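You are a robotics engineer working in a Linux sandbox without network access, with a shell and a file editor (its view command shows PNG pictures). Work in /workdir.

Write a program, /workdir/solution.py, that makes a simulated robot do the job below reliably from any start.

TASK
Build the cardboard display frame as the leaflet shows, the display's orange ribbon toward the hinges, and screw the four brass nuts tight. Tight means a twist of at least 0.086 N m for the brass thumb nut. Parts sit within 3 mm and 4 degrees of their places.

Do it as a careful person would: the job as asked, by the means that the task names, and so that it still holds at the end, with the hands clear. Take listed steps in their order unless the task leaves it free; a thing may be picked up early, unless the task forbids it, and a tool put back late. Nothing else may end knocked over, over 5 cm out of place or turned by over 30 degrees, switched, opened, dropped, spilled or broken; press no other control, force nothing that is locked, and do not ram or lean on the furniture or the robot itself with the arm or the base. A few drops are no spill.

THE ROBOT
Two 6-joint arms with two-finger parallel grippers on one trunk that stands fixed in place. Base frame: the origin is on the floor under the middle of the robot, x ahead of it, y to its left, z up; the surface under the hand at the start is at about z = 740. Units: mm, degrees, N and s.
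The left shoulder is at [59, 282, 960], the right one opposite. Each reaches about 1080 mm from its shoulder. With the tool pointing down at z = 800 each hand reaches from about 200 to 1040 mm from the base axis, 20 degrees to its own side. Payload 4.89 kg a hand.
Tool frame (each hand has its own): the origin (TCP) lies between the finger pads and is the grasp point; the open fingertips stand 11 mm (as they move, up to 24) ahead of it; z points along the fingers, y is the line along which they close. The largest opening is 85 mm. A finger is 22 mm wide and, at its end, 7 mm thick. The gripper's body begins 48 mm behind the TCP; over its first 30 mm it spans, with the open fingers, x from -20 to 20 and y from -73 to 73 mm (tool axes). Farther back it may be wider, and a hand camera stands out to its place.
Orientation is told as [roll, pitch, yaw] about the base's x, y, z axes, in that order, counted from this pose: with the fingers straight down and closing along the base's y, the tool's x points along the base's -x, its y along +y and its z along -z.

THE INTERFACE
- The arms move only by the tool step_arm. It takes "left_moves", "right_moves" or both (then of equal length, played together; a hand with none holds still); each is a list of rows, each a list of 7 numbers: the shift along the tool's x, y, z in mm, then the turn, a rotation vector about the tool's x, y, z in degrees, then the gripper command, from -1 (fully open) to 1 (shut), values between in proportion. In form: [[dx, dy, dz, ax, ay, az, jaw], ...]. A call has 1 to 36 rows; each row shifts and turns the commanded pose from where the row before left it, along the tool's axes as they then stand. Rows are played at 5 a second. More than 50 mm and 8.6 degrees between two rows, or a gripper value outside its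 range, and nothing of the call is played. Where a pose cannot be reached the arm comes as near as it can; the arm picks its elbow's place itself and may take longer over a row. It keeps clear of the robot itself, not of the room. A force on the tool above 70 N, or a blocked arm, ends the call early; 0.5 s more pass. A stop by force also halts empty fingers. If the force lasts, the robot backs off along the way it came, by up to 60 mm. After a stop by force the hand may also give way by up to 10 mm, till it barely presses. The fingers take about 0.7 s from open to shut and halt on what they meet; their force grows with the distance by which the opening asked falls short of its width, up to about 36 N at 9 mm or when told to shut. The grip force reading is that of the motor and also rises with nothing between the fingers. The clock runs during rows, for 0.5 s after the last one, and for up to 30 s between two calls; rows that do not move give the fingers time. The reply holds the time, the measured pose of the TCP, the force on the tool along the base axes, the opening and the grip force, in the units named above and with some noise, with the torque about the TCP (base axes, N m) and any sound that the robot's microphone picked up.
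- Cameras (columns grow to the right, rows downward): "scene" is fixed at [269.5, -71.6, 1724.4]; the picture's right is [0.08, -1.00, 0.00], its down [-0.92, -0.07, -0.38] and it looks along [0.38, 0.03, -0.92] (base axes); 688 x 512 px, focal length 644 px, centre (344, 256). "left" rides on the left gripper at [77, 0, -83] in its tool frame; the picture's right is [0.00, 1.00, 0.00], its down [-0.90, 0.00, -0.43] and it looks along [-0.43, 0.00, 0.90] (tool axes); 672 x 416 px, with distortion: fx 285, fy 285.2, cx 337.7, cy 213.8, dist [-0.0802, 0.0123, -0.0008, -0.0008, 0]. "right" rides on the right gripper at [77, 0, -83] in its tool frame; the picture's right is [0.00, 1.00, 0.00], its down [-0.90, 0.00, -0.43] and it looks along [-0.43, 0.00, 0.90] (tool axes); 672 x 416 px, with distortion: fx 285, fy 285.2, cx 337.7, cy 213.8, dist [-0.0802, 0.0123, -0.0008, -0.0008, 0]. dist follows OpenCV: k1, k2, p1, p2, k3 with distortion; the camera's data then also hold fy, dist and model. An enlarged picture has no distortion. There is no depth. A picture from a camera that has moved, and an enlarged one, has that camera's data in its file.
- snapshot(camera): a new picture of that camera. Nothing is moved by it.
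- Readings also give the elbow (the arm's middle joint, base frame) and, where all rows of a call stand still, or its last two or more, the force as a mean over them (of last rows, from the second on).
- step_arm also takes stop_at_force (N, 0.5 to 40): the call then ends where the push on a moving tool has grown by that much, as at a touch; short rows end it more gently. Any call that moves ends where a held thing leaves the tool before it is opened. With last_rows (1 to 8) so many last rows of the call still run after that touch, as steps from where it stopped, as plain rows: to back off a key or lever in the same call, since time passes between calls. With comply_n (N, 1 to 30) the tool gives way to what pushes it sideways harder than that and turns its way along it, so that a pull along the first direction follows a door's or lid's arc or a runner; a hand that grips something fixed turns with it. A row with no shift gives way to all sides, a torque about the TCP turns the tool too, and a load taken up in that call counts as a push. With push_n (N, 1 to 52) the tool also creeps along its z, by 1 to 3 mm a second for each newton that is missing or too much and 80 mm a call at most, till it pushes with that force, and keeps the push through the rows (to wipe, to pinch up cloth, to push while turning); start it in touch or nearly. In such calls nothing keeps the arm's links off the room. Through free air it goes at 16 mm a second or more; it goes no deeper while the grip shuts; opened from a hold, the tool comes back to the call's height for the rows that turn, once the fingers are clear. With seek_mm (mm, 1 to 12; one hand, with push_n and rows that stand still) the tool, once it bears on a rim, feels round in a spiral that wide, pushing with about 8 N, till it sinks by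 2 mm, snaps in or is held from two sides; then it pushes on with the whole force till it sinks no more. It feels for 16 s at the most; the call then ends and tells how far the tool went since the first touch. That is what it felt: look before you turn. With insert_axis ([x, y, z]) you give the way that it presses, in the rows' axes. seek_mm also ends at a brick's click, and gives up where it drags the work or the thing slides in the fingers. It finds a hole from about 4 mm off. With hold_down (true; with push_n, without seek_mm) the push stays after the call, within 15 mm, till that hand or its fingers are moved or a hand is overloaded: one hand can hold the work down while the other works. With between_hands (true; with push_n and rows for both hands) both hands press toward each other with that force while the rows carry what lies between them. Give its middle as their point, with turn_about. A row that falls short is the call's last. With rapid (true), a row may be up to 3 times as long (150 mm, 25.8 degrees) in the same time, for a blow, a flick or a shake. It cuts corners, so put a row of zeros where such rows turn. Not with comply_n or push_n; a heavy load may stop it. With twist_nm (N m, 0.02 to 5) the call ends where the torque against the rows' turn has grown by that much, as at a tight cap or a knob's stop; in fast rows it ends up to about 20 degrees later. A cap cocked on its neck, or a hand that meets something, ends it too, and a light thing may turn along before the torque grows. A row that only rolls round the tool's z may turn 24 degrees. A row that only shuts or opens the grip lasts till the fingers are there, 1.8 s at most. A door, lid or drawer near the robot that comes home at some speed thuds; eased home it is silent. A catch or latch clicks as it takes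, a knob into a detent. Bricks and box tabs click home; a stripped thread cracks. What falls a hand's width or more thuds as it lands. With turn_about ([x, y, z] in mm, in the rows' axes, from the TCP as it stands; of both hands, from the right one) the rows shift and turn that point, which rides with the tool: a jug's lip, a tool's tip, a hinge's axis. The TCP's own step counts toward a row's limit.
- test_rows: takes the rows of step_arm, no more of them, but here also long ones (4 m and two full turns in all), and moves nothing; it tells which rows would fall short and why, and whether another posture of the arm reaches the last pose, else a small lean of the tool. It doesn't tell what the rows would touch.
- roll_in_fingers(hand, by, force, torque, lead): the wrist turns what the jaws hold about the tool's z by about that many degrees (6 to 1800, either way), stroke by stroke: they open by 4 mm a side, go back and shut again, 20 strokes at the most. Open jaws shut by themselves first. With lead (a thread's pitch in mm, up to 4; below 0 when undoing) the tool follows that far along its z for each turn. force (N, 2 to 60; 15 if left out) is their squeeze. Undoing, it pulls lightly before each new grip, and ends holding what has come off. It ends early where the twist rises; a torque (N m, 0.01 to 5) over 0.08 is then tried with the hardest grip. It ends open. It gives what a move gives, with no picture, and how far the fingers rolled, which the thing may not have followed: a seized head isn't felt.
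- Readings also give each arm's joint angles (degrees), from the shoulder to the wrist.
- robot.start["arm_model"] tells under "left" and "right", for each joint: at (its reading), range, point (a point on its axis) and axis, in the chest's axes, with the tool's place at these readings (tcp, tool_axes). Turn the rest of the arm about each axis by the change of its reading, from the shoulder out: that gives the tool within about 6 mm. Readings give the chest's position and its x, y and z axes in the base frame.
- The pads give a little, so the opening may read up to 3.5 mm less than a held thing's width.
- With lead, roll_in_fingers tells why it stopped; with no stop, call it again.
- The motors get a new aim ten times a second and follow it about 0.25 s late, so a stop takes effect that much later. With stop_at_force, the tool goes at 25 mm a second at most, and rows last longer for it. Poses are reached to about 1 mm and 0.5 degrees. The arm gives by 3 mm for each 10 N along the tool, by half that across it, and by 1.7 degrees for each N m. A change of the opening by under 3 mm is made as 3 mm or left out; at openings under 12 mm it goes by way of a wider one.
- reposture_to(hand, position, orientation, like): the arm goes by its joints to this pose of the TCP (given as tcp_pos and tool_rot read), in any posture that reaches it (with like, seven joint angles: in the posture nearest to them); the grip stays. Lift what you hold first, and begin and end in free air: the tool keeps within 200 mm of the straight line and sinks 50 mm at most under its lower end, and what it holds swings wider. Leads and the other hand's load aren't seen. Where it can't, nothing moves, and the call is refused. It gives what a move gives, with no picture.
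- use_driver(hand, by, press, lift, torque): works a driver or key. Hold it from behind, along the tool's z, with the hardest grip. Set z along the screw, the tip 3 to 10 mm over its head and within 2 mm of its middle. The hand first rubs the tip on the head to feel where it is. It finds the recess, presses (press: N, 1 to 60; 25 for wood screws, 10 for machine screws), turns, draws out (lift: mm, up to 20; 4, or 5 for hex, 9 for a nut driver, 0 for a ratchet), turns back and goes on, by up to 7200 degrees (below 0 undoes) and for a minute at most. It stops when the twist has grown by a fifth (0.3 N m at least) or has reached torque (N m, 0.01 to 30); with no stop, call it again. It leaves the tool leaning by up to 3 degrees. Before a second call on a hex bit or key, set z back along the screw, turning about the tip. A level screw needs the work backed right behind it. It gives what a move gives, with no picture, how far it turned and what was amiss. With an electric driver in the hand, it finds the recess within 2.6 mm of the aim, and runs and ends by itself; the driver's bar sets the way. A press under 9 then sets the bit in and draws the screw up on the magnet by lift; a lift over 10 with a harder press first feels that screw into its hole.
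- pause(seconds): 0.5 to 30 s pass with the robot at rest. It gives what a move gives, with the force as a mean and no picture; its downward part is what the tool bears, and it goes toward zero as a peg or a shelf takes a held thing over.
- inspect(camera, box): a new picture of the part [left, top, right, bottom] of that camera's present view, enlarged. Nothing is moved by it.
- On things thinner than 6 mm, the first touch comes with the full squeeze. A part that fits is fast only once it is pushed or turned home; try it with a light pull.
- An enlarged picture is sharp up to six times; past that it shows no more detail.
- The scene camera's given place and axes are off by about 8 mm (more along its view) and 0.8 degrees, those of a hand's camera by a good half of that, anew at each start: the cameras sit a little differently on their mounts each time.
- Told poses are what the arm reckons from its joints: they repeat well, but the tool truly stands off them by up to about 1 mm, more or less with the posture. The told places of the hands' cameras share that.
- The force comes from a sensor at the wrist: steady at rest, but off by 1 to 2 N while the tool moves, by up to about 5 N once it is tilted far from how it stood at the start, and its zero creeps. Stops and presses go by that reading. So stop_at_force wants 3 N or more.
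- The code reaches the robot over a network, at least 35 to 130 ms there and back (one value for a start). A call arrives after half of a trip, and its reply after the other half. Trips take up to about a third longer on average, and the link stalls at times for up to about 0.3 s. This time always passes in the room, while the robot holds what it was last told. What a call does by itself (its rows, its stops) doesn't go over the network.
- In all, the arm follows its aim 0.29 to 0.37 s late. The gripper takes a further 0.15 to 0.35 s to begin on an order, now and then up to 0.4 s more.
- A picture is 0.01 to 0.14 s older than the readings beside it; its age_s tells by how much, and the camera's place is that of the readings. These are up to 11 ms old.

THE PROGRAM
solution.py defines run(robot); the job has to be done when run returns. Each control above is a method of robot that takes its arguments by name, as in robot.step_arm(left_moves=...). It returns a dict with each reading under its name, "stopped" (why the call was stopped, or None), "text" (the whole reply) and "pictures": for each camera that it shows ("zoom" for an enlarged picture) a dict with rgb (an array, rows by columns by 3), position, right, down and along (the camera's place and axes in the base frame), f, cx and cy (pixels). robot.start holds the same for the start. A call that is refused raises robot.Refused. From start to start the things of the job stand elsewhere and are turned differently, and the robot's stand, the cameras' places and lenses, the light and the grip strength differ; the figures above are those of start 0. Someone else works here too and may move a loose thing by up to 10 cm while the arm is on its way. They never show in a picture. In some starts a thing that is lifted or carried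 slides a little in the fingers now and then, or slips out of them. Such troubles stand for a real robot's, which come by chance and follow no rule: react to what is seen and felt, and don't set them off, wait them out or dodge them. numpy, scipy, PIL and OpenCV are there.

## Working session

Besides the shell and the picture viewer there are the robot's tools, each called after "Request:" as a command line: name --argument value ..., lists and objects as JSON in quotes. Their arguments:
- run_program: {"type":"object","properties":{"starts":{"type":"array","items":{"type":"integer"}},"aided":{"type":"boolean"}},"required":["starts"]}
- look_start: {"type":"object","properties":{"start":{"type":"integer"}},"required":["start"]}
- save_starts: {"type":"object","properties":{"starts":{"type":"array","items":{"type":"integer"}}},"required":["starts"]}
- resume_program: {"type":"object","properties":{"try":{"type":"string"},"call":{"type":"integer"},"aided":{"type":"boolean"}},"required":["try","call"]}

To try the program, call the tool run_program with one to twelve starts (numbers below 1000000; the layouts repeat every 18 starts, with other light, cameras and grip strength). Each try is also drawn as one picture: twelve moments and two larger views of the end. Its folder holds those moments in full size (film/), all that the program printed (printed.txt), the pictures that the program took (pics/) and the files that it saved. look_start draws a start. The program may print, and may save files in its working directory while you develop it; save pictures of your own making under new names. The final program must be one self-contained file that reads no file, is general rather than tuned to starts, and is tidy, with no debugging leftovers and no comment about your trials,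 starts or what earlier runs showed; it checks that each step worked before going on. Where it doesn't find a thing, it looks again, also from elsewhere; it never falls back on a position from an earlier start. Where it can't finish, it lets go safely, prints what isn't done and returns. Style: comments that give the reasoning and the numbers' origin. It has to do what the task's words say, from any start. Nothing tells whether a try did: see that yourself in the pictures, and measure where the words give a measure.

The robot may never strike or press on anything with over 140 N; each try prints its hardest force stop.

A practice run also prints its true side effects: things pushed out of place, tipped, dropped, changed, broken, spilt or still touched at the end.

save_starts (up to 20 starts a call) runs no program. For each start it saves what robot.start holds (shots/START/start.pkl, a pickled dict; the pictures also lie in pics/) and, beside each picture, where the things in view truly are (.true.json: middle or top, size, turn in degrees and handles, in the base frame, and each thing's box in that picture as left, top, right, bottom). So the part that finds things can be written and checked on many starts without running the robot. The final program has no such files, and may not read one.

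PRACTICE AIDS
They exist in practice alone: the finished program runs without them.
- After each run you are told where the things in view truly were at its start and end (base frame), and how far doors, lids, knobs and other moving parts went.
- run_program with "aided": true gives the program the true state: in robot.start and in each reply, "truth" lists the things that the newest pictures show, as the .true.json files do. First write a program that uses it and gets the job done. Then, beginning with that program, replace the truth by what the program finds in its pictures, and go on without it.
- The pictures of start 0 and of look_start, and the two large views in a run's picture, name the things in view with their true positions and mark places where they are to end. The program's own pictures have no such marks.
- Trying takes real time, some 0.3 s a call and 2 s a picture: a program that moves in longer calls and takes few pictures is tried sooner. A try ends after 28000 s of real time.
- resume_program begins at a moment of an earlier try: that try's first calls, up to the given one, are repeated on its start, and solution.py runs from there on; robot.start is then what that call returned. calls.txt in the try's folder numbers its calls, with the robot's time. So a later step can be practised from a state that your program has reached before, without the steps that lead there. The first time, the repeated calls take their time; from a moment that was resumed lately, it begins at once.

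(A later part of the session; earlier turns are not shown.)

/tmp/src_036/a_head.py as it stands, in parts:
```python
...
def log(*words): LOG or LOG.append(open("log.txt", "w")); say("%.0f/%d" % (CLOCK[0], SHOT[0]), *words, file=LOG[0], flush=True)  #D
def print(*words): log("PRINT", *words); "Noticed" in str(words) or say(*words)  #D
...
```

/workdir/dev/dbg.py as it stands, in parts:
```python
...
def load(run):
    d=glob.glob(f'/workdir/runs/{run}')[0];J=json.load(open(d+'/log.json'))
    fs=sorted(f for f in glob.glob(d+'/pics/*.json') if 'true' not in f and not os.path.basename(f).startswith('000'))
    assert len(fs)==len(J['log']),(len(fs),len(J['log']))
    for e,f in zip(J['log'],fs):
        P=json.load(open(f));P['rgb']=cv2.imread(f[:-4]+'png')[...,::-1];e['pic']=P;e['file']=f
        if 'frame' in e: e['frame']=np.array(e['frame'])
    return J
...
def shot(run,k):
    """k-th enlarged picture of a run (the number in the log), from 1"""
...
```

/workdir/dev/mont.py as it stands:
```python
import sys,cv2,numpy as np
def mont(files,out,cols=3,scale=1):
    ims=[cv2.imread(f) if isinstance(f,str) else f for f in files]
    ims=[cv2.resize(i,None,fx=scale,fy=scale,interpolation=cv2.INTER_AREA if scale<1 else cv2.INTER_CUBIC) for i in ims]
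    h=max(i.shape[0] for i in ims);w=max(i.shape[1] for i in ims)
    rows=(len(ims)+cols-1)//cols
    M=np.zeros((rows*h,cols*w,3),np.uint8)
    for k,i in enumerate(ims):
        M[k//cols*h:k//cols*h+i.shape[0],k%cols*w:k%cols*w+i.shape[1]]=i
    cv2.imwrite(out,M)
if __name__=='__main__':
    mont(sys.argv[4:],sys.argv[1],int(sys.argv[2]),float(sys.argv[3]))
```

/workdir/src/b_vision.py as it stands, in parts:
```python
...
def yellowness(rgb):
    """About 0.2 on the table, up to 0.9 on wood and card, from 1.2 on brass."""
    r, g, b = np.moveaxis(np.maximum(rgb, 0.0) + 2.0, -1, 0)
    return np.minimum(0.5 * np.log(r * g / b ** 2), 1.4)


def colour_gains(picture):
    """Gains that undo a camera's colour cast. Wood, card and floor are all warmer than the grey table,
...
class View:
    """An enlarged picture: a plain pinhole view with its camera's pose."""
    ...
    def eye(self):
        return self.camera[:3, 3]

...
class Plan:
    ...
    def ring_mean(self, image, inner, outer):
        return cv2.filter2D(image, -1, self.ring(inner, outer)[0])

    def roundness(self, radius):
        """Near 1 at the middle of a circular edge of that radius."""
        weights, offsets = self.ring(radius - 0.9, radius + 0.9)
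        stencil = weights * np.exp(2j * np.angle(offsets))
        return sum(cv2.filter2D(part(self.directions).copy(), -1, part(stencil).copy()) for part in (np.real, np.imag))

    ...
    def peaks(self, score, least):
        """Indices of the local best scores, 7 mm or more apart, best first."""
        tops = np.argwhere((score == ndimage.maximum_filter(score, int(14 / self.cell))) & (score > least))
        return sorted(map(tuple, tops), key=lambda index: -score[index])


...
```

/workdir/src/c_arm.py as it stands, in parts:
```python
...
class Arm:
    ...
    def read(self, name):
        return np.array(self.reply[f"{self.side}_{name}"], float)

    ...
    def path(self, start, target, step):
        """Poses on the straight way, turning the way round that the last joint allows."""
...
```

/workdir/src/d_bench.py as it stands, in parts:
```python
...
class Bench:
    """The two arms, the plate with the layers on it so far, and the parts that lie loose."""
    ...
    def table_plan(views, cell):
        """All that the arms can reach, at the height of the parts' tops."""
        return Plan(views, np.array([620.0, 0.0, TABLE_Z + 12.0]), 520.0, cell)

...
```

```bash
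cd /workdir; cat src/b_vision.py
```

```text
# ---------------------------------------------------------------- pictures

def yellowness(rgb):
    """About 0.2 on the table, up to 0.9 on wood and card, from 1.2 on brass."""
    r, g, b = np.moveaxis(np.maximum(rgb, 0.0) + 2.0, -1, 0)
    return np.minimum(0.5 * np.log(r * g / b ** 2), 1.4)


def colour_gains(picture):
    """Gains that undo a camera's colour cast. Wood, card and floor are all warmer than the grey table,
    so it makes up the cool end of a wide picture. It is set to its mean tint in the room's light."""
    pixels = cv2.blur(np.asarray(picture["rgb"], np.float32), (5, 5))[::4, ::4].reshape(-1, 3)
    pixels = pixels[(pixels.min(1) > 0.5 * np.median(pixels)) & (pixels.max(1) < 245.0)]
    tints = pixels / pixels[:, :1]
    table = tints[np.argsort(-tints[:, 2])[len(tints) // 10:3 * len(tints) // 10]]
    return np.array([1.0, 0.935, 0.855], np.float32) / np.median(table, axis=0)


class View:
    """An enlarged picture: a plain pinhole view with its camera's pose."""

    def __init__(self, picture, gains=1.0, correction=np.eye(4)):
        self.rgb = cv2.GaussianBlur(np.minimum(np.asarray(picture["rgb"], np.float32) * gains, 255.0), (0, 0), 0.7)
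        axes = np.array([picture["right"], picture["down"], picture["along"]], float).T
        self.told = pose(picture["position"], Rotation.from_matrix(axes).as_matrix())
        self.camera = self.told @ correction
        self.f = picture["f"]
        # The given centre counts from the pixels' corner, array indices from their middle.
        self.centre = np.array([picture["cx"], picture["cy"]]) - 0.5
        # On a log scale an edge is as strong in shade as in light.
        self.log = np.log(self.rgb + 12.0)

    @property
    def eye(self):
        return self.camera[:3, 3]

    @cached_property
    def nut_cues(self):
        """Yellowness, which falls at a nut's contour, and brightness, which falls at its bore.
        Where brass mirrors the lamp it burns out to white, so what outshines the table counts as yellow."""
        light = self.rgb[..., :2].min(-1)
        glare = np.clip((light - max(195.0, np.percentile(light, 80) + 15.0)) / 35.0, 0.0, 1.0)
        yellow = np.minimum(yellowness(self.rgb) + 1.2 * glare, 1.4)
        return cv2.GaussianBlur(np.dstack([yellow, self.log[..., :2].mean(-1)]).astype(np.float32), (0, 0), 1.0)

    def project(self, points, camera=None):
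        camera = self.camera if camera is None else camera
        q = (np.asarray(points, float) - camera[:3, 3]) @ camera[:3, :3]
        return self.centre + self.f * q[..., :2] / np.maximum(q[..., 2:], 1.0)

    def holds(self, pixels, margin=1.0):
        size = np.array(self.rgb.shape[1::-1])
        return np.all((pixels >= margin) & (pixels <= size - 1 - margin), axis=-1)

    def shows(self, points):
        return self.holds(self.project(points), 3.0)

    @staticmethod
    def sample(image, pixels):
        grid = np.asarray(pixels, np.float32).reshape(len(pixels), -1, 2)
        values = cv2.remap(image, grid[..., 0], grid[..., 1], cv2.INTER_LINEAR, borderMode=cv2.BORDER_REPLICATE)
        return values.reshape(np.shape(pixels)[:-1] + image.shape[2:])


class Plan:
    """A level square around a point as the views show it from straight above, on a regular grid."""

    def __init__(self, views, middle, half, cell):
        self.views, self.cell = views, cell
        steps = np.arange(-half, half + cell / 2, cell)
        self.points = middle + np.stack(np.meshgrid(steps, steps, [0.0], indexing="ij"), -1)[:, :, 0]
        self.seen = np.zeros(self.points.shape[:2], bool)
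        self.rgb = np.zeros(self.seen.shape + (3,), np.float32)
        self.slopes = np.zeros(self.seen.shape + (2, 3), np.float32)
        for view in views:
            pixels = view.project(self.points)
            fresh = view.holds(pixels, 3) & ~self.seen
            if not fresh.any():
                continue
            # Each view is smoothed to the grid and differenced alone, so seams make no edges.
            size = view.f * cell / np.linalg.norm(self.points[fresh].mean(0) - view.eye)
            rgb = view.sample(cv2.GaussianBlur(view.rgb, (0, 0), max(0.3, 0.4 * size)), pixels)
            self.slopes[fresh] = np.stack(np.gradient(np.log(rgb + 12.0), axis=(0, 1)), -2)[fresh]
            self.rgb[fresh] = rgb[fresh]
            self.seen |= fresh

    @cached_property
    def directions(self):
        """Edge directions as complex numbers of twice the angle, of length 1 on any clear edge."""
        field = ((self.slopes[..., 0, :] + 1j * self.slopes[..., 1, :]) ** 2).mean(-1)
        return ndimage.gaussian_filter(field / (np.abs(field) + 0.035 ** 2), 0.7).astype(np.complex64)

    def ring(self, inner, outer):
        """Weights of a mean over a ring, and the offsets that they belong to as complex numbers."""
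        count = int(outer / self.cell)
        x, y = self.cell * np.mgrid[-count:count + 1, -count:count + 1]
        weights = (np.hypot(x, y) >= inner) & (np.hypot(x, y) <= outer)
        return weights / weights.sum(), x + 1j * y

    def ring_mean(self, image, inner, outer):
        return cv2.filter2D(image, -1, self.ring(inner, outer)[0])

    def roundness(self, radius):
        """Near 1 at the middle of a circular edge of that radius."""
        weights, offsets = self.ring(radius - 0.9, radius + 0.9)
        stencil = weights * np.exp(2j * np.angle(offsets))
        return sum(cv2.filter2D(part(self.directions).copy(), -1, part(stencil).copy()) for part in (np.real, np.imag))

    def clutter(self):
        """Where the plan shows anything but the bare table, whose colour is the commonest one."""
        log = np.log(self.rgb + 12.0)
        odd = log - np.median(log[self.seen], axis=0)
        shade = odd.mean(-1, keepdims=True)
        edges = np.sqrt((self.slopes ** 2).sum(-2).mean(-1)) / self.cell
        return ~self.seen | (np.abs(odd - shade).max(-1) > 0.11) | (np.abs(shade[..., 0]) > 0.7) | (edges > 0.07)

    def peaks(self, score, least):
        """Indices of the local best scores, 7 mm or more apart, best first."""
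        tops = np.argwhere((score == ndimage.maximum_filter(score, int(14 / self.cell))) & (score > least))
        return sorted(map(tuple, tops), key=lambda index: -score[index])


# ---------------------------------------------------------------- fitting shapes to edges

# Found edges: their points in the shape's frame, their pixels, the picture's normals there in mm
# per pixel, and the number that could have been found.
Edges = namedtuple("Edges", "points pixels normals possible")


class Sections:
    """Short picture lines across a shape's edges. Each row of the shape holds an edge point,
    the direction from which the line comes, and the direction of the edge."""

    def __init__(self, view, rows, frame, reach):
        self.view, self.points = view, rows[:, 0]
        self.at = view.project(carry(frame, self.points))
        self.along = view.project(carry(frame, self.points + 0.3 * rows[:, 2])) - self.at
        out = view.project(carry(frame, self.points - rows[:, 1])) - self.at
        normal = unit(self.along[:, ::-1] * [1, -1] + 1e-9)
        scale = (out * normal).sum(1)
        self.normal, self.scale = normal * np.sign(scale)[:, None], np.abs(scale) + 1e-6
        half = np.clip(reach * self.scale, 2.5, 60.0)
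        self.steps = np.arange(-np.ceil(half.max()) - 2, np.ceil(half.max()) + 2.1, 0.5)
        self.lines = self.at[:, None] + self.steps[:, None] * self.normal[:, None]
        self.usable = (np.abs(self.steps) <= half[:, None]) & view.holds(self.lines, 3)

    def profiles(self, image):
        return sum(self.view.sample(image, self.lines + k * self.along[:, None]) for k in (-1, 0, 1)) / 3

    def edges(self, found, index, slope):
        """The edges at the crest of the slope next to each index, to a fraction of a pixel."""
        rows = np.flatnonzero(found)
        nearby = np.clip(index[rows, None] + np.arange(-2, 3), 1, len(self.steps) - 2)
        index = nearby[np.arange(len(rows)), slope[rows[:, None], nearby].argmax(1)]
        left, middle, right = (slope[rows, index + k] for k in (-1, 0, 1))
        offset = self.steps[index] + np.clip(0.25 * (left - right) / np.minimum(left - 2 * middle + right, -1e-6), -0.3, 0.3)
        return Edges(self.points[rows], self.at[rows] + offset[:, None] * self.normal[rows],
                     self.normal[rows] / self.scale[rows, None], self.view.holds(self.at, 3).sum())


def has_colour(rgb, colour):
    """Loose tests on colour ratios, which hold under any of the room's lights."""
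    r, g, b = np.moveaxis(np.maximum(rgb, 0.0) + 6.0, -1, 0)
    # In bright light red is clipped first; on these warm colours it is to green as green is to blue.
    r = np.where(r > 250.0, np.maximum(r, g * g / b), r)
    tests = {"brown": (r > 1.2 * g) & (g > 1.15 * b) & (r > 1.65 * b) & (r > 35),
             "orange": (r > 1.45 * g) & (r > 2.3 * b) & (r > 55),
             "green": (g > 1.05 * r) & (g > 1.3 * b),
             "white": (r < 1.65 * b) & (g < 1.1 * r) & (g > 0.95 * b) & (g > 60),
             "grey": (r < 1.9 * b),
             "black": (r < 1.9 * b) & (g < 75)}
    return np.select([np.asarray(colour) == name for name in tests], list(tests.values()), True)


def first_steps(sections, colour):
    """The first clear step that leaves the colour: a top face's own border, not its side wall's."""
    profile = sections.profiles(sections.view.rgb)
    slope = 2 * np.sqrt((np.gradient(np.log(profile + 12.0), axis=1) ** 2).mean(-1))
    peak = (slope >= np.roll(slope, 1, 1)) & (slope > np.roll(slope, -1, 1)) & sections.usable
    peak &= has_colour(np.roll(profile, 4, axis=1), colour)
    peak &= (slope > 0.028) & (slope > 0.35 * (slope * peak).max(1, keepdims=True))
    # The log scale draws a blurred edge toward its dark side; plain brightness tells its place.
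    return sections.edges(peak.any(1), peak.argmax(1), np.sqrt((np.gradient(profile, axis=1) ** 2).mean(-1)))


def edge_misfit(view, frame, edges, camera=None):
    return ((view.project(carry(frame, edges.points), camera) - edges.pixels) * edges.normals).sum(1)


def solve(misfit, softness, prior, rounds=4):
    """Gauss-Newton from zero. misfit gives measurements, of which stray ones count for little
    (Cauchy weights), and conditions that always count."""
    x = np.zeros(len(prior))
    for _ in range(rounds):
        measured, wanted = misfit(x)
        residual = np.concatenate([measured, wanted])
        weight = np.concatenate([1 / (1 + (measured / softness) ** 2), np.ones(len(wanted))])
        jacobian = np.stack([(np.concatenate(misfit(x + 0.01 * step)) - residual) / 0.01 for step in np.eye(len(x))], 1)
        normal = jacobian.T @ (jacobian * weight[:, None]) + np.diag(prior + 1e-4)
        x = x - np.linalg.solve(normal, jacobian.T @ (weight * residual) + prior * x)
    return x


def lies_level(frame):
    return 8.0 * np.degrees(frame[:2, 2])


def keeps_plane(reference):
    def conditions(frame):
        return np.append(lies_level(frame), 10.0 * (frame[2, 3] - reference[2, 3]))
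    return conditions


def fit(views, shape, frame, reaches=None, conditions=None):
    """Draws the shape's pose onto its edges, sought within ever shorter reaches (mm).
    Gives the pose and the share of the edges in view that agree with it."""
    for reach in reaches or shape.reaches:
        found = [shape.edges(view, frame, reach) for view in views]
        if sum(len(edges.points) for edges in found) < 15:
            return frame, 0.0

        def misfit(x, start=frame, found=found):
            moved = start @ nudge(x)
            measured = np.concatenate([edge_misfit(view, moved, edges) for view, edges in zip(views, found)])
            return measured, conditions(moved) if conditions else np.zeros(0)

        frame = frame @ nudge(solve(misfit, max(0.15 * reach, shape.roughness), reach * shape.caution))
    agreed = sum((np.abs(edge_misfit(view, frame, edges)) < shape.roughness + 0.1 + 0.4 * np.linalg.norm(edges.normals, axis=1)).sum()
                 for view, edges in zip(views, found))
    return frame, agreed / max(sum(edges.possible for edges in found), shape.least_edges)


# ---------------------------------------------------------------- the flat parts

HOLES = np.array([[68.0, 31.0, 0.0], [68.0, -31.0, 0.0], [-68.0, -31.0, 0.0], [-68.0, 31.0, 0.0]])
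STUD_TOP = 26.0


def rectangle_edges(half_x, half_y, face_inside, centre=(0.0, 0.0), spacing=3.0):
    rows = []
    for axis, sign in itertools.product((0, 1), (-1, 1)):
        half = (half_x, half_y)
        reach = half[1 - axis] - 2.5
        for along in np.linspace(-reach, reach, int(2 * reach / spacing) + 1):
            point, inward = np.array([*centre, 0.0]), np.zeros(3)
            point[axis] += sign * half[axis]
            point[1 - axis] += along
            inward[axis] = -sign if face_inside else sign
            rows.append([point, inward, np.cross(UP, inward)])
    return np.array(rows)


def circle_edges(centre, radius, count, face_inside):
    out = heading(np.arange(count) * 360.0 / count)
    return np.stack([centre + radius * out, -out if face_inside else out, np.cross(UP, out)], 1)


def grid_points(xs, ys):
    return np.array([[x, y, 0.0] for x in xs for y in ys])


class Part:
    """A flat part. Its frame lies in the middle of its top face, x along its length.

    groups are edge rows with their face's colour and the range of reaches that they are good for;
    faces are points with the colour that they show.
    """

    reaches = (6.0, 4.0, 2.0, 1.2, 0.8)
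    # Height and tilt are held back while the edges are still uncertain.
    caution = 0.02 * np.array([0, 0, 1, 1, 1, 0])

    def __init__(self, name, half, thickness, groups, faces, period=180.0, least_share=0.6, roughness=0.12):
        self.name, self.half, self.thickness, self.faces = name, np.array(half), thickness, faces
        self.period, self.least_share, self.roughness = period, least_share, roughness
        self.rows = np.concatenate([rows for rows, _, _ in groups])
        self.colour = np.concatenate([[colour] * len(rows) for rows, colour, _ in groups])
        self.ranges = np.concatenate([[span] * len(rows) for rows, _, span in groups])
        self.corners = grid_points((-half[0], half[0]), (-half[1], half[1]))
        self.least_edges = 0.6 * (self.ranges[:, 0] == 0).sum()

    def edges(self, view, frame, reach):
        good = (self.ranges[:, 0] <= reach) & (reach <= self.ranges[:, 1])
        return first_steps(Sections(view, self.rows[good], frame, reach), self.colour[good, None])

    def face_share(self, views, frame):
        """How much of its least fitting face shows the right colour."""
        shares = [1.0]
        for points, colour in self.faces:
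            pixels = [view.project(carry(frame, points)) for view in views]
            right = [view.holds(at) & has_colour(view.sample(view.rgb, at), colour) for view, at in zip(views, pixels)]
            shares.append(np.any(right, axis=0).mean())
        return min(shares)

    def shows_green(self, view, frame):
        """Whether the bezel's green shows just inside the part's edges, as when it lies on them."""
        pixels = view.project(carry(frame, self.rows[:, 0] + 2.0 * self.rows[:, 1]))
        return (view.holds(pixels) & has_colour(view.sample(view.rgb, pixels), "green")).sum() >= 3

    def matches(self, plan, count):
        """The poses at which the outline best meets the plan's edge directions. All sheets have the
        same outline, so the faces' colours have a say in the order."""
        size = plan.seen.shape[0]
        shape = [fft.next_fast_len(size + int(self.half[0] / plan.cell))] * 2
        field = fft.fft2(plan.directions, shape)
        points, normals = (self.rows[self.ranges[:, 1] > 3, k] @ [1, 1j, 0] for k in (0, 1))
        best, best_yaw = np.full((size, size), -1.0, np.float32), np.zeros((size, size))
        for yaw in np.arange(0.0, self.period, 3.0):
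            spin = np.exp(1j * np.radians(yaw))
            cells = points * spin / plan.cell
            stencil = np.zeros(shape, np.complex64)
            np.add.at(stencil, (np.rint(cells.real).astype(int), np.rint(cells.imag).astype(int)), (normals * spin) ** 2)
            score = fft.ifft2(field * np.conj(fft.fft2(stencil))).real[:size, :size] / len(points)
            best_yaw[score > best] = yaw
            best = np.maximum(best, score)
        found = [(best[index], flat_pose(plan.points[index], best_yaw[index])) for index in plan.peaks(best, 0.15)[:5 * count]]
        found.sort(key=lambda match: -match[0] * (0.5 + self.face_share(plan.views, match[1])))
        return [frame for _, frame in found[:count]]

    def confirm(self, views, guess, reaches=None, conditions=None):
        """The part's pose near the guess and the share of its edges, which is 0 if it is not there.
        Glare can bleach a face, so the more edges agree, the less is asked of the colours."""
        views = [view for view in views if view.shows(carry(guess, self.rows[:, 0])).any()]
        frame, share = fit(views, self, guess, reaches, conditions)
        return frame, share * (share > self.least_share and share + 0.4 * self.face_share(views, frame) > 0.84)

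    def follow(self, view, frame, reaches=None):
        """The new pose of a part that was just seen there, or None. Its long edges alone, which
        also fit a part that has slid lengthwise, make up a third of all."""
        frame, share = fit([view], self, frame, reaches)
        log("      follow share %.2f" % share)  #D
        return frame if share > 0.45 else None

    def search(self, views, plan, count=6):
        """All such parts in the plan, the clearest first."""
        found = []
        for frame, share in sorted((self.confirm(views, guess) for guess in self.matches(plan, count)), key=lambda result: -result[1]):
            if share and all(level_gap(frame, other) > 30.0 for other in found):
                found.append(frame)
        return found

    def sight(self, view, guess, radius):
        """Yields the parts of this kind that one view shows near the guess, level or aslant."""
        for height in (0.0, 14.0, -12.0):
            plan = Plan([view], guess[:3, 3] + height * UP, radius + 85.0, 1.5)
            for match, slant in itertools.product(self.matches(plan, 3), ((0, 0), (0, 10), (0, -10), (16, 0), (-16, 0))):
                frame, share = self.confirm([view], match @ nudge([0, 0, 0, *slant, 0]), (8.0, 6.0) + self.reaches)
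                if share and level_gap(frame, guess) < radius:
                    yield frame


def sheet(name, colour, window):
    """The long outer edges carry a 1 mm strip of flutes, so they serve the rough fit alone."""
    outline = rectangle_edges(77.0, 40.0, True)
    ends = outline[:, 1, 0] != 0
    holes = np.concatenate([circle_edges(hole, 2.75, 16, False) for hole in HOLES])
    bars = np.concatenate([grid_points(np.linspace(-55, 55, 8), (-32, 32)), grid_points((-69, 69), (-16, 0, 16))])
    return Part(name, (77.0, 39.0), 3.6,
                [(outline[ends], colour, (0, 9)), (outline[~ends], colour, (3, 9)),
                 (rectangle_edges(*window, False), colour, (0, 9)), (holes, colour, (0, 2))], [(bars, colour)])


def display_edges():
    screen = rectangle_edges(57.0, 20.0, True, centre=(0.0, -1.0), spacing=2.0)
    screen = screen[(screen[:, 0, 1] < 0) | (np.abs(screen[:, 0, 0]) > 25.0)]
    ribbon = rectangle_edges(22.1, 5.2, True, centre=(0.0, 18.9), spacing=2.0)
    # Glare turns the black screen to any grey.
    return [(screen, "grey", (0, 9)), (ribbon, "brown", (0, 4))]


SPACER = sheet("brown spacer", "brown", (50.0, 18.0))
FRAME = sheet("white frame", "white", (61.2, 25.2))
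BEZEL = sheet("green bezel", "green", (55.0, 19.5))
PLATE = Part("back plate", (77.0, 40.0), 6.0, [(rectangle_edges(77.0, 40.0, True, spacing=2.0), "brown", (0, 9))],
             [(grid_points(np.linspace(-42, 42, 6), np.linspace(-14, 14, 5)), "brown")])
# The layers have half a mm of play, so the outline of the whole stack is that much rougher.
STACK = Part("stack", (77.0, 39.5), None, [(rectangle_edges(77.0, 39.5, True, spacing=2.0), "any", (0, 9))], [],
             least_share=0.45, roughness=0.5)
DISPLAY = Part("display", (60.0, 24.0), 14.0, display_edges(),
               [(grid_points(np.linspace(-16, 16, 5), (17, 21)), "orange"),
                (grid_points(np.linspace(-48, 48, 7), (-14, -4, 6)), "black")], period=360.0, least_share=0.45)


class Studs:
    """The round tips of studs, 5 mm across, in the plate's frame."""

    reaches = (2.2, 1.5, 1.0, 0.6, 0.4)
    roughness = 0.08
    caution = Part.caution

    def __init__(self, places):
        self.tips = places + STUD_TOP * UP
        self.least_edges = 20 * len(places)

    def edges(self, view, frame, reach):
        eye, rows = carry(inverse(frame), view.eye), []
        for centre in self.tips - 2.5 * UP:
            sight = unit(centre - eye)
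            up = unit(UP - sight[2] * sight)
            side = np.cross(sight, up)
            for angle in np.radians(np.linspace(-90, 90, 19)):
                out = np.cos(angle) * up + np.sin(angle) * side
                rows.append([centre + 2.5 * out, out, np.cross(sight, out)])
            rows += [[centre - depth * UP + 2.5 * out, out, up] for depth in (0.8, 1.6, 2.4) for out in (-side, side)]
        return first_steps(Sections(view, np.array(rows), frame, reach), "any")


class Assembly:
    """Shapes, each with its height over the plate, that are fitted as one."""

    reaches = (2.2, 1.5, 1.0, 0.6)
    roughness, caution = 0.12, Part.caution
    least_edges = 120

    def __init__(self, members):
        self.members = members

    def edges(self, view, frame, reach):
        found = []
        for shape, height in self.members:
            edges = shape.edges(view, frame @ pose(height * UP), reach)
            found.append(edges._replace(points=edges.points + height * UP))
        *arrays, possible = zip(*found)
        return Edges(*map(np.concatenate, arrays), sum(possible))


def hinge_contrast(views, plate):
    """How much more edge there is where the hinges belong (two 32 mm leaves on the +y side)
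    than beside them, as a ratio."""
    def edge_strength(xs):
        points = carry(plate, grid_points(xs, np.arange(44.0, 56.0, 0.5)) - 3.0 * UP)
        view = max(views, key=lambda view: view.shows(points).sum())
        across = view.sample(view.log, view.project(points)).reshape(len(xs), -1, 3)
        return np.median(np.abs(np.diff(across, axis=1)).sum((1, 2)))

    leaves = min(edge_strength(sign * np.arange(23.0, 50.0, 2.0)) for sign in (-1, 1))
    return leaves / (edge_strength(np.arange(-14.0, 15.0, 2.0)) + 0.3)


# ---------------------------------------------------------------- the nuts

NUT_RADIUS = 8.0
NUT_PITCH = 0.8
NUT_TOP, NUT_BOTTOM = 4.5, -7.5


class Nut:
    """A knurl 16 mm across and 9 mm high on a collar 10.6 mm across and 3 mm high. Its frame lies
    in the knurl's middle, z away from the collar."""

    name = "nut"
    reaches = (2.5, 1.5, 1.0, 0.7)
    roughness = 0.25
    caution = np.array([0, 0, 0, 0.002, 0.002, 10.0])
    least_edges = 50
    # Radius of the side, radius of the chamfered rims, lower and upper end.
    bodies = ((7.95, 7.6, -4.4, 4.4), (5.3, 5.2, NUT_BOTTOM, -4.5))

    @staticmethod
    def contour(eye, side, rim, low, high):
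        """Of a cylinder: its rims where just one of face and side is in view, and two side lines."""
        rows = []
        for z, face_seen in ((low, eye[2] < low), (high, eye[2] > high)):
            circle = circle_edges(z * UP, rim, 48, True)
            rows += list(circle[(-circle[:, 1] @ eye > rim) != face_seen])
        distance = np.hypot(eye[0], eye[1])
        if distance > 2 * side:
            for out in heading(np.degrees(np.arctan2(eye[1], eye[0]) + np.array([-1, 1]) * np.arccos(side / distance))):
                rows += [[side * out + z * UP, -out, UP] for z in np.arange(low + 1.2, high - 1.0, 1.5)]
        return np.array(rows)

    def edges(self, view, frame, reach):
        eye = carry(inverse(frame), view.eye)
        contours = [self.contour(eye, *body) for body in self.bodies]
        pixels = [view.project(carry(frame, rows[:, 0])).astype(np.float32) for rows in contours]
        hulls = [cv2.convexHull(at) for at in pixels]
        rows = np.concatenate([rows[[cv2.pointPolygonTest(hull, point.tolist(), False) < 0 for point in at]]
                               for rows, at, hull in zip(contours, pixels, hulls[::-1])])
        outer = len(rows)
        if abs(unit(eye)[2]) > 0.3:
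            # On the collar's side the bore begins 0.7 mm down, under a countersink.
            bore = circle_edges(UP * (NUT_TOP if eye[2] > 0 else NUT_BOTTOM + 0.7), 2.85, 32, False)
            rows = np.concatenate([rows, bore])
        sections = Sections(view, rows, frame, reach)
        cues = sections.profiles(view.nut_cues)
        fall = -np.gradient(np.concatenate([cues[:outer, :, 0], cues[outer:, :, 1]]), axis=1) * sections.usable
        return sections.edges(fall.max(1) > 0.012, fall.argmax(1), fall)

    @staticmethod
    def spots(plan):
        """Places that may be nuts: brass patches of that size with no brass around them, their
        highlights filled in, and, as glare can bleach a whole top, rings around a darker bore."""
        yellow = ndimage.grey_closing(yellowness(plan.rgb), int(5.0 / plan.cell))
        brass = np.clip((yellow - 0.8) / 0.4, 0.0, 1.0)
        patch = ndimage.gaussian_filter(plan.ring_mean(brass, 0.0, 7.5) - 2.0 * plan.ring_mean(brass, 13.0, 17.0), 2.0 / plan.cell)
        light = plan.rgb.mean(-1)
        ring = plan.roundness(7.7) * (plan.ring_mean(light, 0.0, 2.0) < 0.8 * plan.ring_mean(light, 4.0, 6.5))
        return [plan.points[index] for index in plan.peaks(np.maximum(patch, ring), 0.45)]

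    def find_pose(self, views, middle):
        """Tries each way a nut can lie: upright, upside down, on its side, on collar and knurl."""
        rests = [(0, 0), (180, 0)] + list(itertools.product((49, 90), range(0, 360, 45)))
        fits = []
        for tilt, azimuth in rests:
            fits.append(fit(views, self, pose(middle, turn(tilt * heading(azimuth))), (3.5,) + self.reaches))
            if len(fits) >= 2 and max(share for _, share in fits) > 0.85:
                break
        return max(fits, key=lambda result: result[1])


NUT = Nut()


def crossing(eyes, points):
    """The point nearest to the rays from the eyes through the points, and how far they miss it."""
    across = [np.eye(3) - np.outer(ray, ray) for ray in unit(np.array(points) - eyes)]
    point = np.linalg.solve(sum(across) + 1e-6 * np.eye(3), sum(a @ eye for a, eye in zip(across, eyes)) + 1e-6 * np.array(points[0]))
    return point, max(np.linalg.norm(a @ (point - eye)) for a, eye in zip(across, eyes))
```

```bash
cd /workdir; cat src/d_bench.py; cat dev/dbg.py
```

```text
# ---------------------------------------------------------------- the table and what lies on it

# The leaflet's layers, each with the height of its top face over the plate's. The display's
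# flange lies on the spacers, and the two frames pass round it.
LAYERS = ((SPACER, 3.6), (SPACER, 7.2), (DISPLAY, 14.5), (FRAME, 10.8), (FRAME, 14.4), (BEZEL, 18.0))


def tile_boxes(size, count):
    """Boxes that cover a picture, count by count, and overlap by a tenth."""
    tile = np.array(size) / (0.9 * count + 0.1)
    corners = 0.9 * tile * list(itertools.product(range(count), repeat=2))
    return np.rint(np.hstack([corners, corners + tile])).astype(int).tolist()


class Bench:
    """The two arms, the plate with the layers on it so far, and the parts that lie loose."""

    def __init__(self, robot):
        self.robot = robot
        self.arms = [Arm(robot, "left"), Arm(robot, "right")]
        self.active = self.arms[1]
        self.room = Room(self.arms)
        self.level = 0
        self.loose = {part: [] for part, _ in LAYERS}
        # After any surprise, what is known of the loose things' places is not trusted.
        self.stale = True

    @property
    def plate(self):
        """The middle of the plate's top face; y points toward the hinges."""
        return self.room.plate

    @property
    def table_z(self):
        return self.plate[2, 3] - PLATE.thickness

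    def topmost(self, level):
        """The part whose face lies round the studs after so many layers, and that face's height."""
        return [layer for layer in ((PLATE, 0.0),) + LAYERS[:level] if layer[0] is not DISPLAY][-1]

    @property
    def stack_top(self):
        return self.topmost(self.level)[1]

    def attempt(self, step, *arguments):
        """Runs a step; if it fails, lets go safely and gives None."""
        try:
            return step(*arguments)
        except Trouble as trouble:
            print(f"Noticed: {trouble}.")
            log("TROUBLE in", step.__name__)  #D
            self.stale = True
            for arm in self.arms:
                self.let_go(arm)
            return None

    @staticmethod
    def let_go(arm):
        """Puts a load back where it came from, or else straight down, and lifts the hand clear."""
        def holds():
            return arm.grip(arm.opening) > arm.opening + 2.0

        if arm.way_back is not None and holds():
            with suppress(Trouble):
                arm.travel(raised(arm.way_back, 25.0), hang=8.0)
            with suppress(Trouble):
                if holds():
                    arm.lower(raised(arm.aim, arm.way_back[2, 3] - arm.aim[2, 3] - 1.0), 4.0)
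        arm.way_back = None
        with suppress(Trouble):
            if arm.opening > 0.0:
                arm.grip(min(FULL_OPEN, max(arm.opening, arm.read("grip_width")) + 10.0))
            arm.move(arm.cleared(arm.aim), step=10.0)

    @staticmethod
    def park(arm):
        if gap(arm.aim, arm.rest)[0] > 10.0:
            arm.travel(arm.rest)

    def use(self, arm):
        """One arm works at a time; the other waits at its side."""
        self.active = arm
        for other in self.arms:
            if other is not arm:
                self.park(other)
        return arm

    def wide_views(self):
        """Pictures of the whole table: from the scene camera and, if more are asked for, from each
        hand at three places, 320 mm up and so above the leaflet."""
        for arm in self.arms:
            self.park(arm)
        scene = self.robot.start["pictures"]["scene"]
        gains, boxes = colour_gains(scene), tile_boxes(np.shape(scene["rgb"])[1::-1], 3)
        SHOT[0] += 9  #D
        yield [View(self.robot.inspect(camera="scene", box=box)["pictures"]["zoom"], gains) for box in boxes]
        for arm in self.arms:
            arm.opening, sets = FULL_OPEN, []
            arm.travel(raised(arm.rest, 60.0))
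            for x, y in ((380.0, 280.0), (380.0, 60.0), (640.0, 140.0)):
                place = np.array([x, y * arm.outward, TABLE_Z + 320.0])
                arm.travel(pose(place, tool_axes(arm.bearing(place))))
                sets.append([arm.enlarge(box) for box in tile_boxes(arm.size, 2)])
            arm.travel(raised(arm.rest, 60.0))
            self.park(arm)
            yield from sets

    @staticmethod
    def table_plan(views, cell):
        """All that the arms can reach, at the height of the parts' tops."""
        return Plan(views, np.array([620.0, 0.0, TABLE_Z + 12.0]), 520.0, cell)

    def find_stack(self, views, plan, level):
        """The plate under an outline that lies about where it did, or that has the topmost face's
        colour and hinges on one side; else None."""
        part, height = self.topmost(level)
        for guess in STACK.matches(plan, 12):
            top, share = STACK.confirm(views, guess, (6.0, 4.0, 2.0), lies_level)
            for plate in (raised(top, -height) @ flat_pose((0, 0, 0), yaw) for yaw in (0, 180) if share):
                familiar = self.plate is not None and level_gap(plate, self.plate) < 22.0 and gap(plate, self.plate)[1] < 8.0
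                if familiar or (part.face_share(views, top) > 0.85 and hinge_contrast(views, plate) > 1.5):
                    return plate
        return None

    def overviews(self):
        """Yields each set of wide views with its plan, and the plate as it shows there. The first set
        to show the plate renews its place, but only if it has moved by more than the scene camera errs."""
        found = False
        for views in self.wide_views():
            plan = self.table_plan(views, 2.0)
            seen = self.find_stack(views, plan, self.level)
            log("overview plate", None if seen is None else fmt(seen))  #D
            if seen is not None and (self.plate is None or level_gap(seen, self.plate) > 30.0 or gap(seen, self.plate)[1] > 8.0):
                if found:
                    seen = None
                else:
                    self.room.plate = flat_pose([*seen[:2, 3], TABLE_Z + PLATE.thickness], yaw_of(seen))
                    self.room.include(carry(self.plate, PLATE.corners))
            found = found or seen is not None
            yield views, plan, self.plate if seen is None else seen

    def survey(self, wanted):
        """Renews the list of loose parts, and goes on looking till the plate and the wanted part are seen."""
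        parts = list(dict.fromkeys(part for part, _ in LAYERS[self.level:]))
        self.loose = {part: [] for part in self.loose}
        for views, plan, plate in self.overviews():
            for part in (part for part in parts if not self.loose[part]):
                for frame in part.search(views, plan, 8):
                    if plate is None or level_gap(frame, plate) > 30.0:
                        # From afar heights are not to be trusted, and places only to some 20 mm.
                        self.loose[part].append(flat_pose([*frame[:2, 3], TABLE_Z + 15.0], yaw_of(frame)))
                        self.room.include(carry(frame, part.corners * [0.75, 0.5, 0.0]))
            log("survey", {part.name: [f[:2, 3].round() for f in frames] for part, frames in self.loose.items()})  #D
            if plate is not None and self.loose[wanted]:
                break
        self.stale = False
        if self.plate is None:
            raise Trouble("the back plate is not to be seen")

    def calibrate(self, arm):
        """On the sheet that this arm can look at from the most sides."""
        if self.stale or not self.loose[SPACER]:
            self.survey(SPACER)
        options = [(part, frame, [tool for tool in arm.calibration_poses(frame) if self.room.allows(arm, tool)])
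                   for part in (SPACER, FRAME, BEZEL) for frame in self.loose[part]]
        options = [option for option in options if len(option[2]) >= 6]
        if not options:
            raise Trouble(f"no sheet lies where the {arm.side} hand can look at it from all sides")
        arm.opening = FULL_OPEN
        self.use(arm).calibrate(*min(options, key=lambda option: arm.strain(option[2][0]) - 5 * len(option[2])))
        return True

    def view_stack(self, arm, end=0):
        """A picture from over the plate's middle, or from over one end (-1 or 1) toward the other."""
        point = carry(self.plate, [50.0 * end, 0.0, 0.0])
        yaw, bearing = yaw_of(self.plate), arm.bearing(point)
        yaw = yaw + 90.0 * (1 + end) if end else bearing + wrap(yaw - bearing, 180.0)
        arm.opening = FULL_OPEN
        arm.travel(self.room.viewpoint(arm, point, 125.0, yaw))
        return arm.look(carry(self.plate, PLATE.corners), 40.0)

    def fit_plate(self, arm, view, level):
        """Renews the plate's pose, with so many layers on it; tells whether that worked.
        The topmost face tells the height best. As it has half a mm of play on the studs,
        their tips then tell the place, until nuts may hide them."""
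        part, top = self.topmost(level)
        studs = [Studs(HOLES)] * (level < len(LAYERS))
        outlines, plan = [], Plan([view], self.plate[:3, 3] + top * UP, 130.0, 1.5)
        for guess in (self.plate, self.find_stack([view], plan, level)):
            if guess is not None:
                face = flat_pose([*guess[:2, 3], self.plate[2, 3] + top], yaw_of(guess))
                outlines.append(fit([view], STACK, face, (6.0, 4.0, 2.0), keeps_plane(face)))
        plate = raised(max(outlines, key=lambda outline: outline[1])[0], -top)
        log("   outline shares", [round(s, 2) for _, s in outlines])  #D
        ends = arm.look_at_ends(raised(plate, (top + STUD_TOP) / 2), 16.0)
        plate, share = fit(ends, Assembly([(part, top)] + [(tips, 0.0) for tips in studs]), plate, conditions=lies_level)
        log("   joint", fmt(plate), "share %.2f" % share)  #D
        for tips in studs:
            plate = fit(ends, tips, plate, (1.0, 0.6, 0.4), keeps_plane(plate))[0]
        log("plate", arm.side, fmt(plate), "share %.2f" % share)  #D
        # The two hands agree on its height within 2 mm; a fit to the foot of a wall is off by 3.6.
        if share < 0.33 or (level and abs(plate[2, 3] - self.plate[2, 3]) > 2.7):
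            return False
        self.room.plate = flat_pose(plate[:3, 3], yaw_of(plate))
        return True

    def stud_shift(self, arm, places):
        """How far these studs' tips show from where the plate was measured, with a load in hand."""
        plate, studs = self.plate, Studs(places)

        def keeps_turn(frame):
            return np.append(keeps_plane(plate)(frame), 8.0 * wrap(yaw_of(frame) - yaw_of(plate)))

        seen, share = fit([arm.look(carry(plate, studs.tips), 10.0)], studs, plate, conditions=keeps_turn)
        shift = (carry(seen, places) - carry(plate, places)).mean(0) * [1.0, 1.0, 0.0]
        log("   near studs", shift.round(2), "share %.2f" % share)  #D
        if share < 0.3 or np.linalg.norm(shift) > 1.8:
            raise Trouble("the plate has moved since it was measured")
        return shift

    def measure_stack(self, arm, end=0):
        view = self.view_stack(arm, end)
        if not self.fit_plate(arm, view, self.level):
            raise Trouble("the stack does not show where and as it should")
        return view

import sys,json,pickle,time,glob,os
sys.path.insert(0,'/workdir/dev')
from mont import mont
for _f in sorted(glob.glob('/workdir/src/[a-z]_*.py')): exec(compile(open(_f).read(),_f,'exec'))
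np.set_printoptions(suppress=True,linewidth=200)
def pic(run,n):
    f=glob.glob(f'/workdir/runs/{run}/pics/{n:03d}_*.json')
    f=[x for x in f if 'true' not in x][0]
    P=json.load(open(f));P['rgb']=cv2.imread(f[:-4]+'png')[...,::-1];return P
def fmt(T): return '%s yaw %.2f tilt %.2f'%(T[:3,3].round(2),yaw_of(T),tilt_of(T))
def draw(v,part=None,frame=None,reach=1.2,s=1.5,gain=1.0):
    im=cv2.resize(np.clip(v.rgb[...,::-1]*gain,0,255).astype(np.uint8),None,fx=s,fy=s,interpolation=cv2.INTER_CUBIC)
    if part is not None:
        e=part.edges(v,frame,reach)
        dots(im,v.project(carry(frame,e.points)),(255,0,0),s)
        dots(im,e.pixels,(0,255,255),s)
    return im
def dots(im,px,col,s,r=1.2):
    for p in np.reshape(px,(-1,2)):
        if np.all(np.abs(p)<5000): cv2.circle(im,tuple(np.rint(((p+.5)*s-.5)*16).astype(int).tolist()),int(r*16),col,-1,cv2.LINE_AA,4)
def load(run):
    d=glob.glob(f'/workdir/runs/{run}')[0];J=json.load(open(d+'/log.json'))
    fs=sorted(f for f in glob.glob(d+'/pics/*.json') if 'true' not in f and not os.path.basename(f).startswith('000'))
    assert len(fs)==len(J['log']),(len(fs),len(J['log']))
    for e,f in zip(J['log'],fs):
        P=json.load(open(f));P['rgb']=cv2.imread(f[:-4]+'png')[...,::-1];e['pic']=P;e['file']=f
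        if 'frame' in e: e['frame']=np.array(e['frame'])
    return J
DATA=[18,19,20,21,23,27,28,29,30,32,33,35]
CORR={int(k):nudge(np.array(v)) for k,v in json.load(open('/workdir/dev/corr.json')).items()}
def shot(run,k):
    """k-th enlarged picture of a run (the number in the log), from 1"""
    d=glob.glob(f'/workdir/runs/{run}')[0]
    fs=sorted((f for f in glob.glob(d+'/pics/*_zoom.json')),key=lambda f:int(os.path.basename(f).split('_')[0]))
    f=fs[k-1];P=json.load(open(f));P['rgb']=cv2.imread(f[:-4]+'png')[...,::-1];P['file']=f
    if os.path.exists(d+'/poses.txt'):
        for l in open(d+'/poses.txt'):
            w=l.split()
            if int(w[0])==k: P['position']=[float(x) for x in w[1:]]
    return P
class Fake:
    Refused=Exception
    def __init__(s,run):
        S=pickle.load(open(glob.glob(f'/workdir/runs/{run}')[0]+'/state.pkl','rb'));s.S=S
        s.start=dict(S['start']);s.start['pictures']={c:dict(p,rgb=np.zeros((512,688,3) if c=='scene' else (416,672,3),np.uint8)) for c,p in S['pics'].items()}
def arms_of(run):
    r=Fake(run);A=[Arm(r,'left'),Arm(r,'right')]
    for a,c in zip(A,r.S['corr']): a.correction=c
    return A
import re
def corr(run,side):
    for l in open(glob.glob(f'/workdir/runs/{run}')[0]+'/log.txt'):
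        if 'calibrated '+side in l:
            m=re.findall(r'\[([^\]]*)\]',l); c=nudge(np.array([float(x) for x in (m[0]+' '+m[1]).split()]))
    return c
```

```bash
cd /workdir; cat > dev/t11.py <<'EOF'
exec(open('/workdir/dev/dbg.py').read())
run='044_start311'
d='/workdir/runs/'+run
def startpic(c):
    f=f'{d}/pics/000_{c}.json'; P=json.load(open(f)); P['rgb']=cv2.imread(f[:-4]+'png')[...,::-1]; return P
g=colour_gains(startpic('scene'));print(g)
views=[View(shot(run,k),g) for k in range(221,230)]
plan=Bench.table_plan(views,1.0)
yellow = ndimage.grey_closing(yellowness(plan.rgb), int(5.0 / plan.cell))
brass = np.clip((yellow - 0.8) / 0.4, 0.0, 1.0)
patch = ndimage.gaussian_filter(plan.ring_mean(brass, 0.0, 7.5) - 2.0 * plan.ring_mean(brass, 13.0, 17.0), 2.0 / plan.cell)
for idx in plan.peaks(patch,0.05): print(plan.points[idx],patch[idx])
im=np.clip(plan.rgb[::-1,::-1,::-1],0,255).astype(np.uint8)
i,j=np.unravel_index(np.argmin(np.linalg.norm(plan.points[...,:2]-[797,-112],axis=-1)),plan.seen.shape)
crop=plan.rgb[i-40:i+40,j-40:j+40][::-1,::-1,::-1]
crop=cv2.resize(np.clip(crop,0,255).astype(np.uint8),None,fx=6,fy=6,interpolation=cv2.INTER_CUBIC)
im[:480,:480]=crop
cv2.imwrite('/workdir/view/a.png',im)
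EOF
python dev/t11.py
```

```text
[1.         0.99182075 0.9919523 ]
[641. 125. 752.] 0.85274833
[596.  82. 752.] 0.6703377
[913. 278. 752.] 0.46886405
[667.  71. 752.] 0.35240397
[684.  53. 752.] 0.34727797
[692. -18. 752.] 0.34251696
[ 800. -110.  752.] 0.339292
[1050.  289.  752.] 0.26574913
[943. 482. 752.] 0.20513734
[993. 114. 752.] 0.16720328
[873. 409. 752.] 0.089036345
[1039. -127.  752.] 0.08731351
[973. -98. 752.] 0.08560118
[925. 190. 752.] 0.078637764
[969. 148. 752.] 0.06190127
[1031.   90.  752.] 0.05968266
[996. -79. 752.] 0.055848792
[1016. -146.  752.] 0.053675916
```

View /workdir/view/a.png

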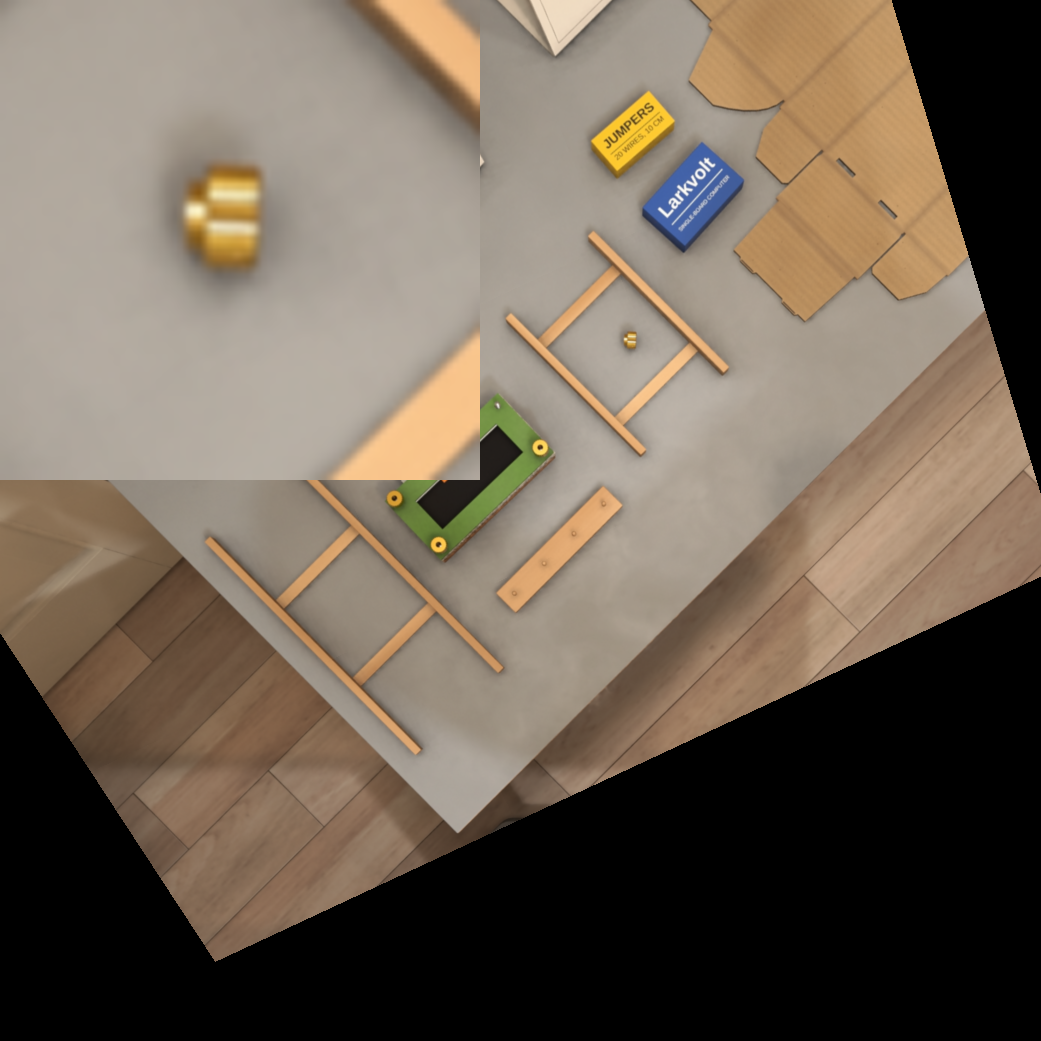

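```bash
cd /workdir; ls runs | sed 's/_.*//' | uniq -c | tail -22; du -sh runs; df -h /workdir | tail -1; cat > dev/t12.py <<'EOF'
exec(open('/workdir/dev/dbg.py').read())
out=[]
for d in sorted(glob.glob('/workdir/runs/0[2-4]*')):
    run=os.path.basename(d)
    if not os.path.exists(d+'/log.txt') or not os.path.exists(d+'/pics/000_scene.json'): continue
    last=None; prev=0
    for l in open(d+'/log.txt'):
        m=re.match(r'(\d+)/(\d+) (.*)',l)
        if not m: continue
        t,k,txt=int(m[1]),int(m[2]),m[3]
        if txt.startswith('overview plate') and k-prev==9: last=k
        if 'lay anew' in txt or 'left the tool' in txt: last=None
        mm=re.match(r'nut (left|right) \[([^\]]*)\] yaw (\S+) tilt (\S+) share (\S+)',txt)
        if mm and last and float(mm[5])>0.6:
            out.append((run,last,[float(x) for x in mm[2].split()],float(mm[4])))
        prev=k
json.dump(out,open('/workdir/dev/nutcases.json','w'))
print(len(out),sum(o[3]>30 for o in out))
for o in out:
    if o[3]>30: print(o)
EOF
python dev/t12.py
```

```text
      2 020
      2 021
      3 022
      1 023
      1 024
      3 025
      6 026
      6 030
      6 031
      8 032
      3 033
      1 034
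      1 035
     10 036
      8 037
      1 038
      1 039
      1 040
      1 041
      1 042
      1 043
     12 044
7.9G	runs
/dev/vda        252G  9.7G   72G  12% /
262 15
('025_start15', 130, [651.48, -87.82, 744.33], 179.4)
('026_start3', 229, [629.0, -94.49, 748.34], 92.16)
('031_start107', 157, [547.77, -69.62, 744.16], 179.15)
('031_start107', 175, [590.88, -45.28, 744.25], 179.12)
('031_start107', 630, [557.81, -26.45, 748.0], 89.59)
('036_start221', 404, [633.98, -113.97, 748.79], 55.76)
('037_start231', 128, [652.01, -88.21, 743.97], 179.05)
('044_start303', 163, [651.65, -88.31, 743.92], 179.12)
('044_start303', 235, [658.53, -128.95, 744.05], 179.28)
('044_start303', 261, [666.05, -148.34, 747.27], 88.86)
('044_start308', 199, [675.8, -280.02, 747.71], 88.89)
('044_start309', 162, [913.36, 57.48, 749.28], 47.27)
('044_start311', 175, [788.62, -106.51, 749.05], 48.05)
('044_start311', 192, [633.69, -114.74, 749.38], 50.63)
('044_start311', 383, [795.6, -113.9, 747.82], 89.81)
```

```bash
cd /workdir; mkdir -p dev/plans; cat > dev/t13.py <<'EOF'
exec(open('/workdir/dev/dbg.py').read())
cases=json.load(open('/workdir/dev/nutcases.json'))
keys=sorted({(c[0],c[1]) for c in cases})
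print(len(keys))
for run,k in keys:
    d='/workdir/runs/'+run
    f=f'{d}/pics/000_scene.json'; P=json.load(open(f)); P['rgb']=cv2.imread(f[:-4]+'png')[...,::-1]
    g=colour_gains(P)
    fs=sorted((f for f in glob.glob(d+'/pics/*_zoom.json')),key=lambda f:int(os.path.basename(f).split('_')[0]))
    if len(fs)<k: print('short',run); continue
    views=[View(shot(run,i),g) for i in range(k-8,k+1)]
    if views[0].eye[2]<1500 or views[-1].eye[2]<1500: print('not scene',run,k); continue
    plan=Bench.table_plan(views,1.0)
    np.savez(f'/workdir/dev/plans/{run}_{k}.npz',rgb=plan.rgb.astype(np.float16),round=plan.roundness(7.7).astype(np.float16))
EOF
time python dev/t13.py; ls dev/plans | wc -l
```

```text
130
not scene 022_start17 166
not scene 022_start17 195
not scene 022_start17 407
not scene 031_start1 141
not scene 033_start207 154
not scene 036_start222 136
not scene 044_start305 124
not scene 044_start305 141
122
real	6m0.016s
user	4m15.571s
sys	0m27.188s
```

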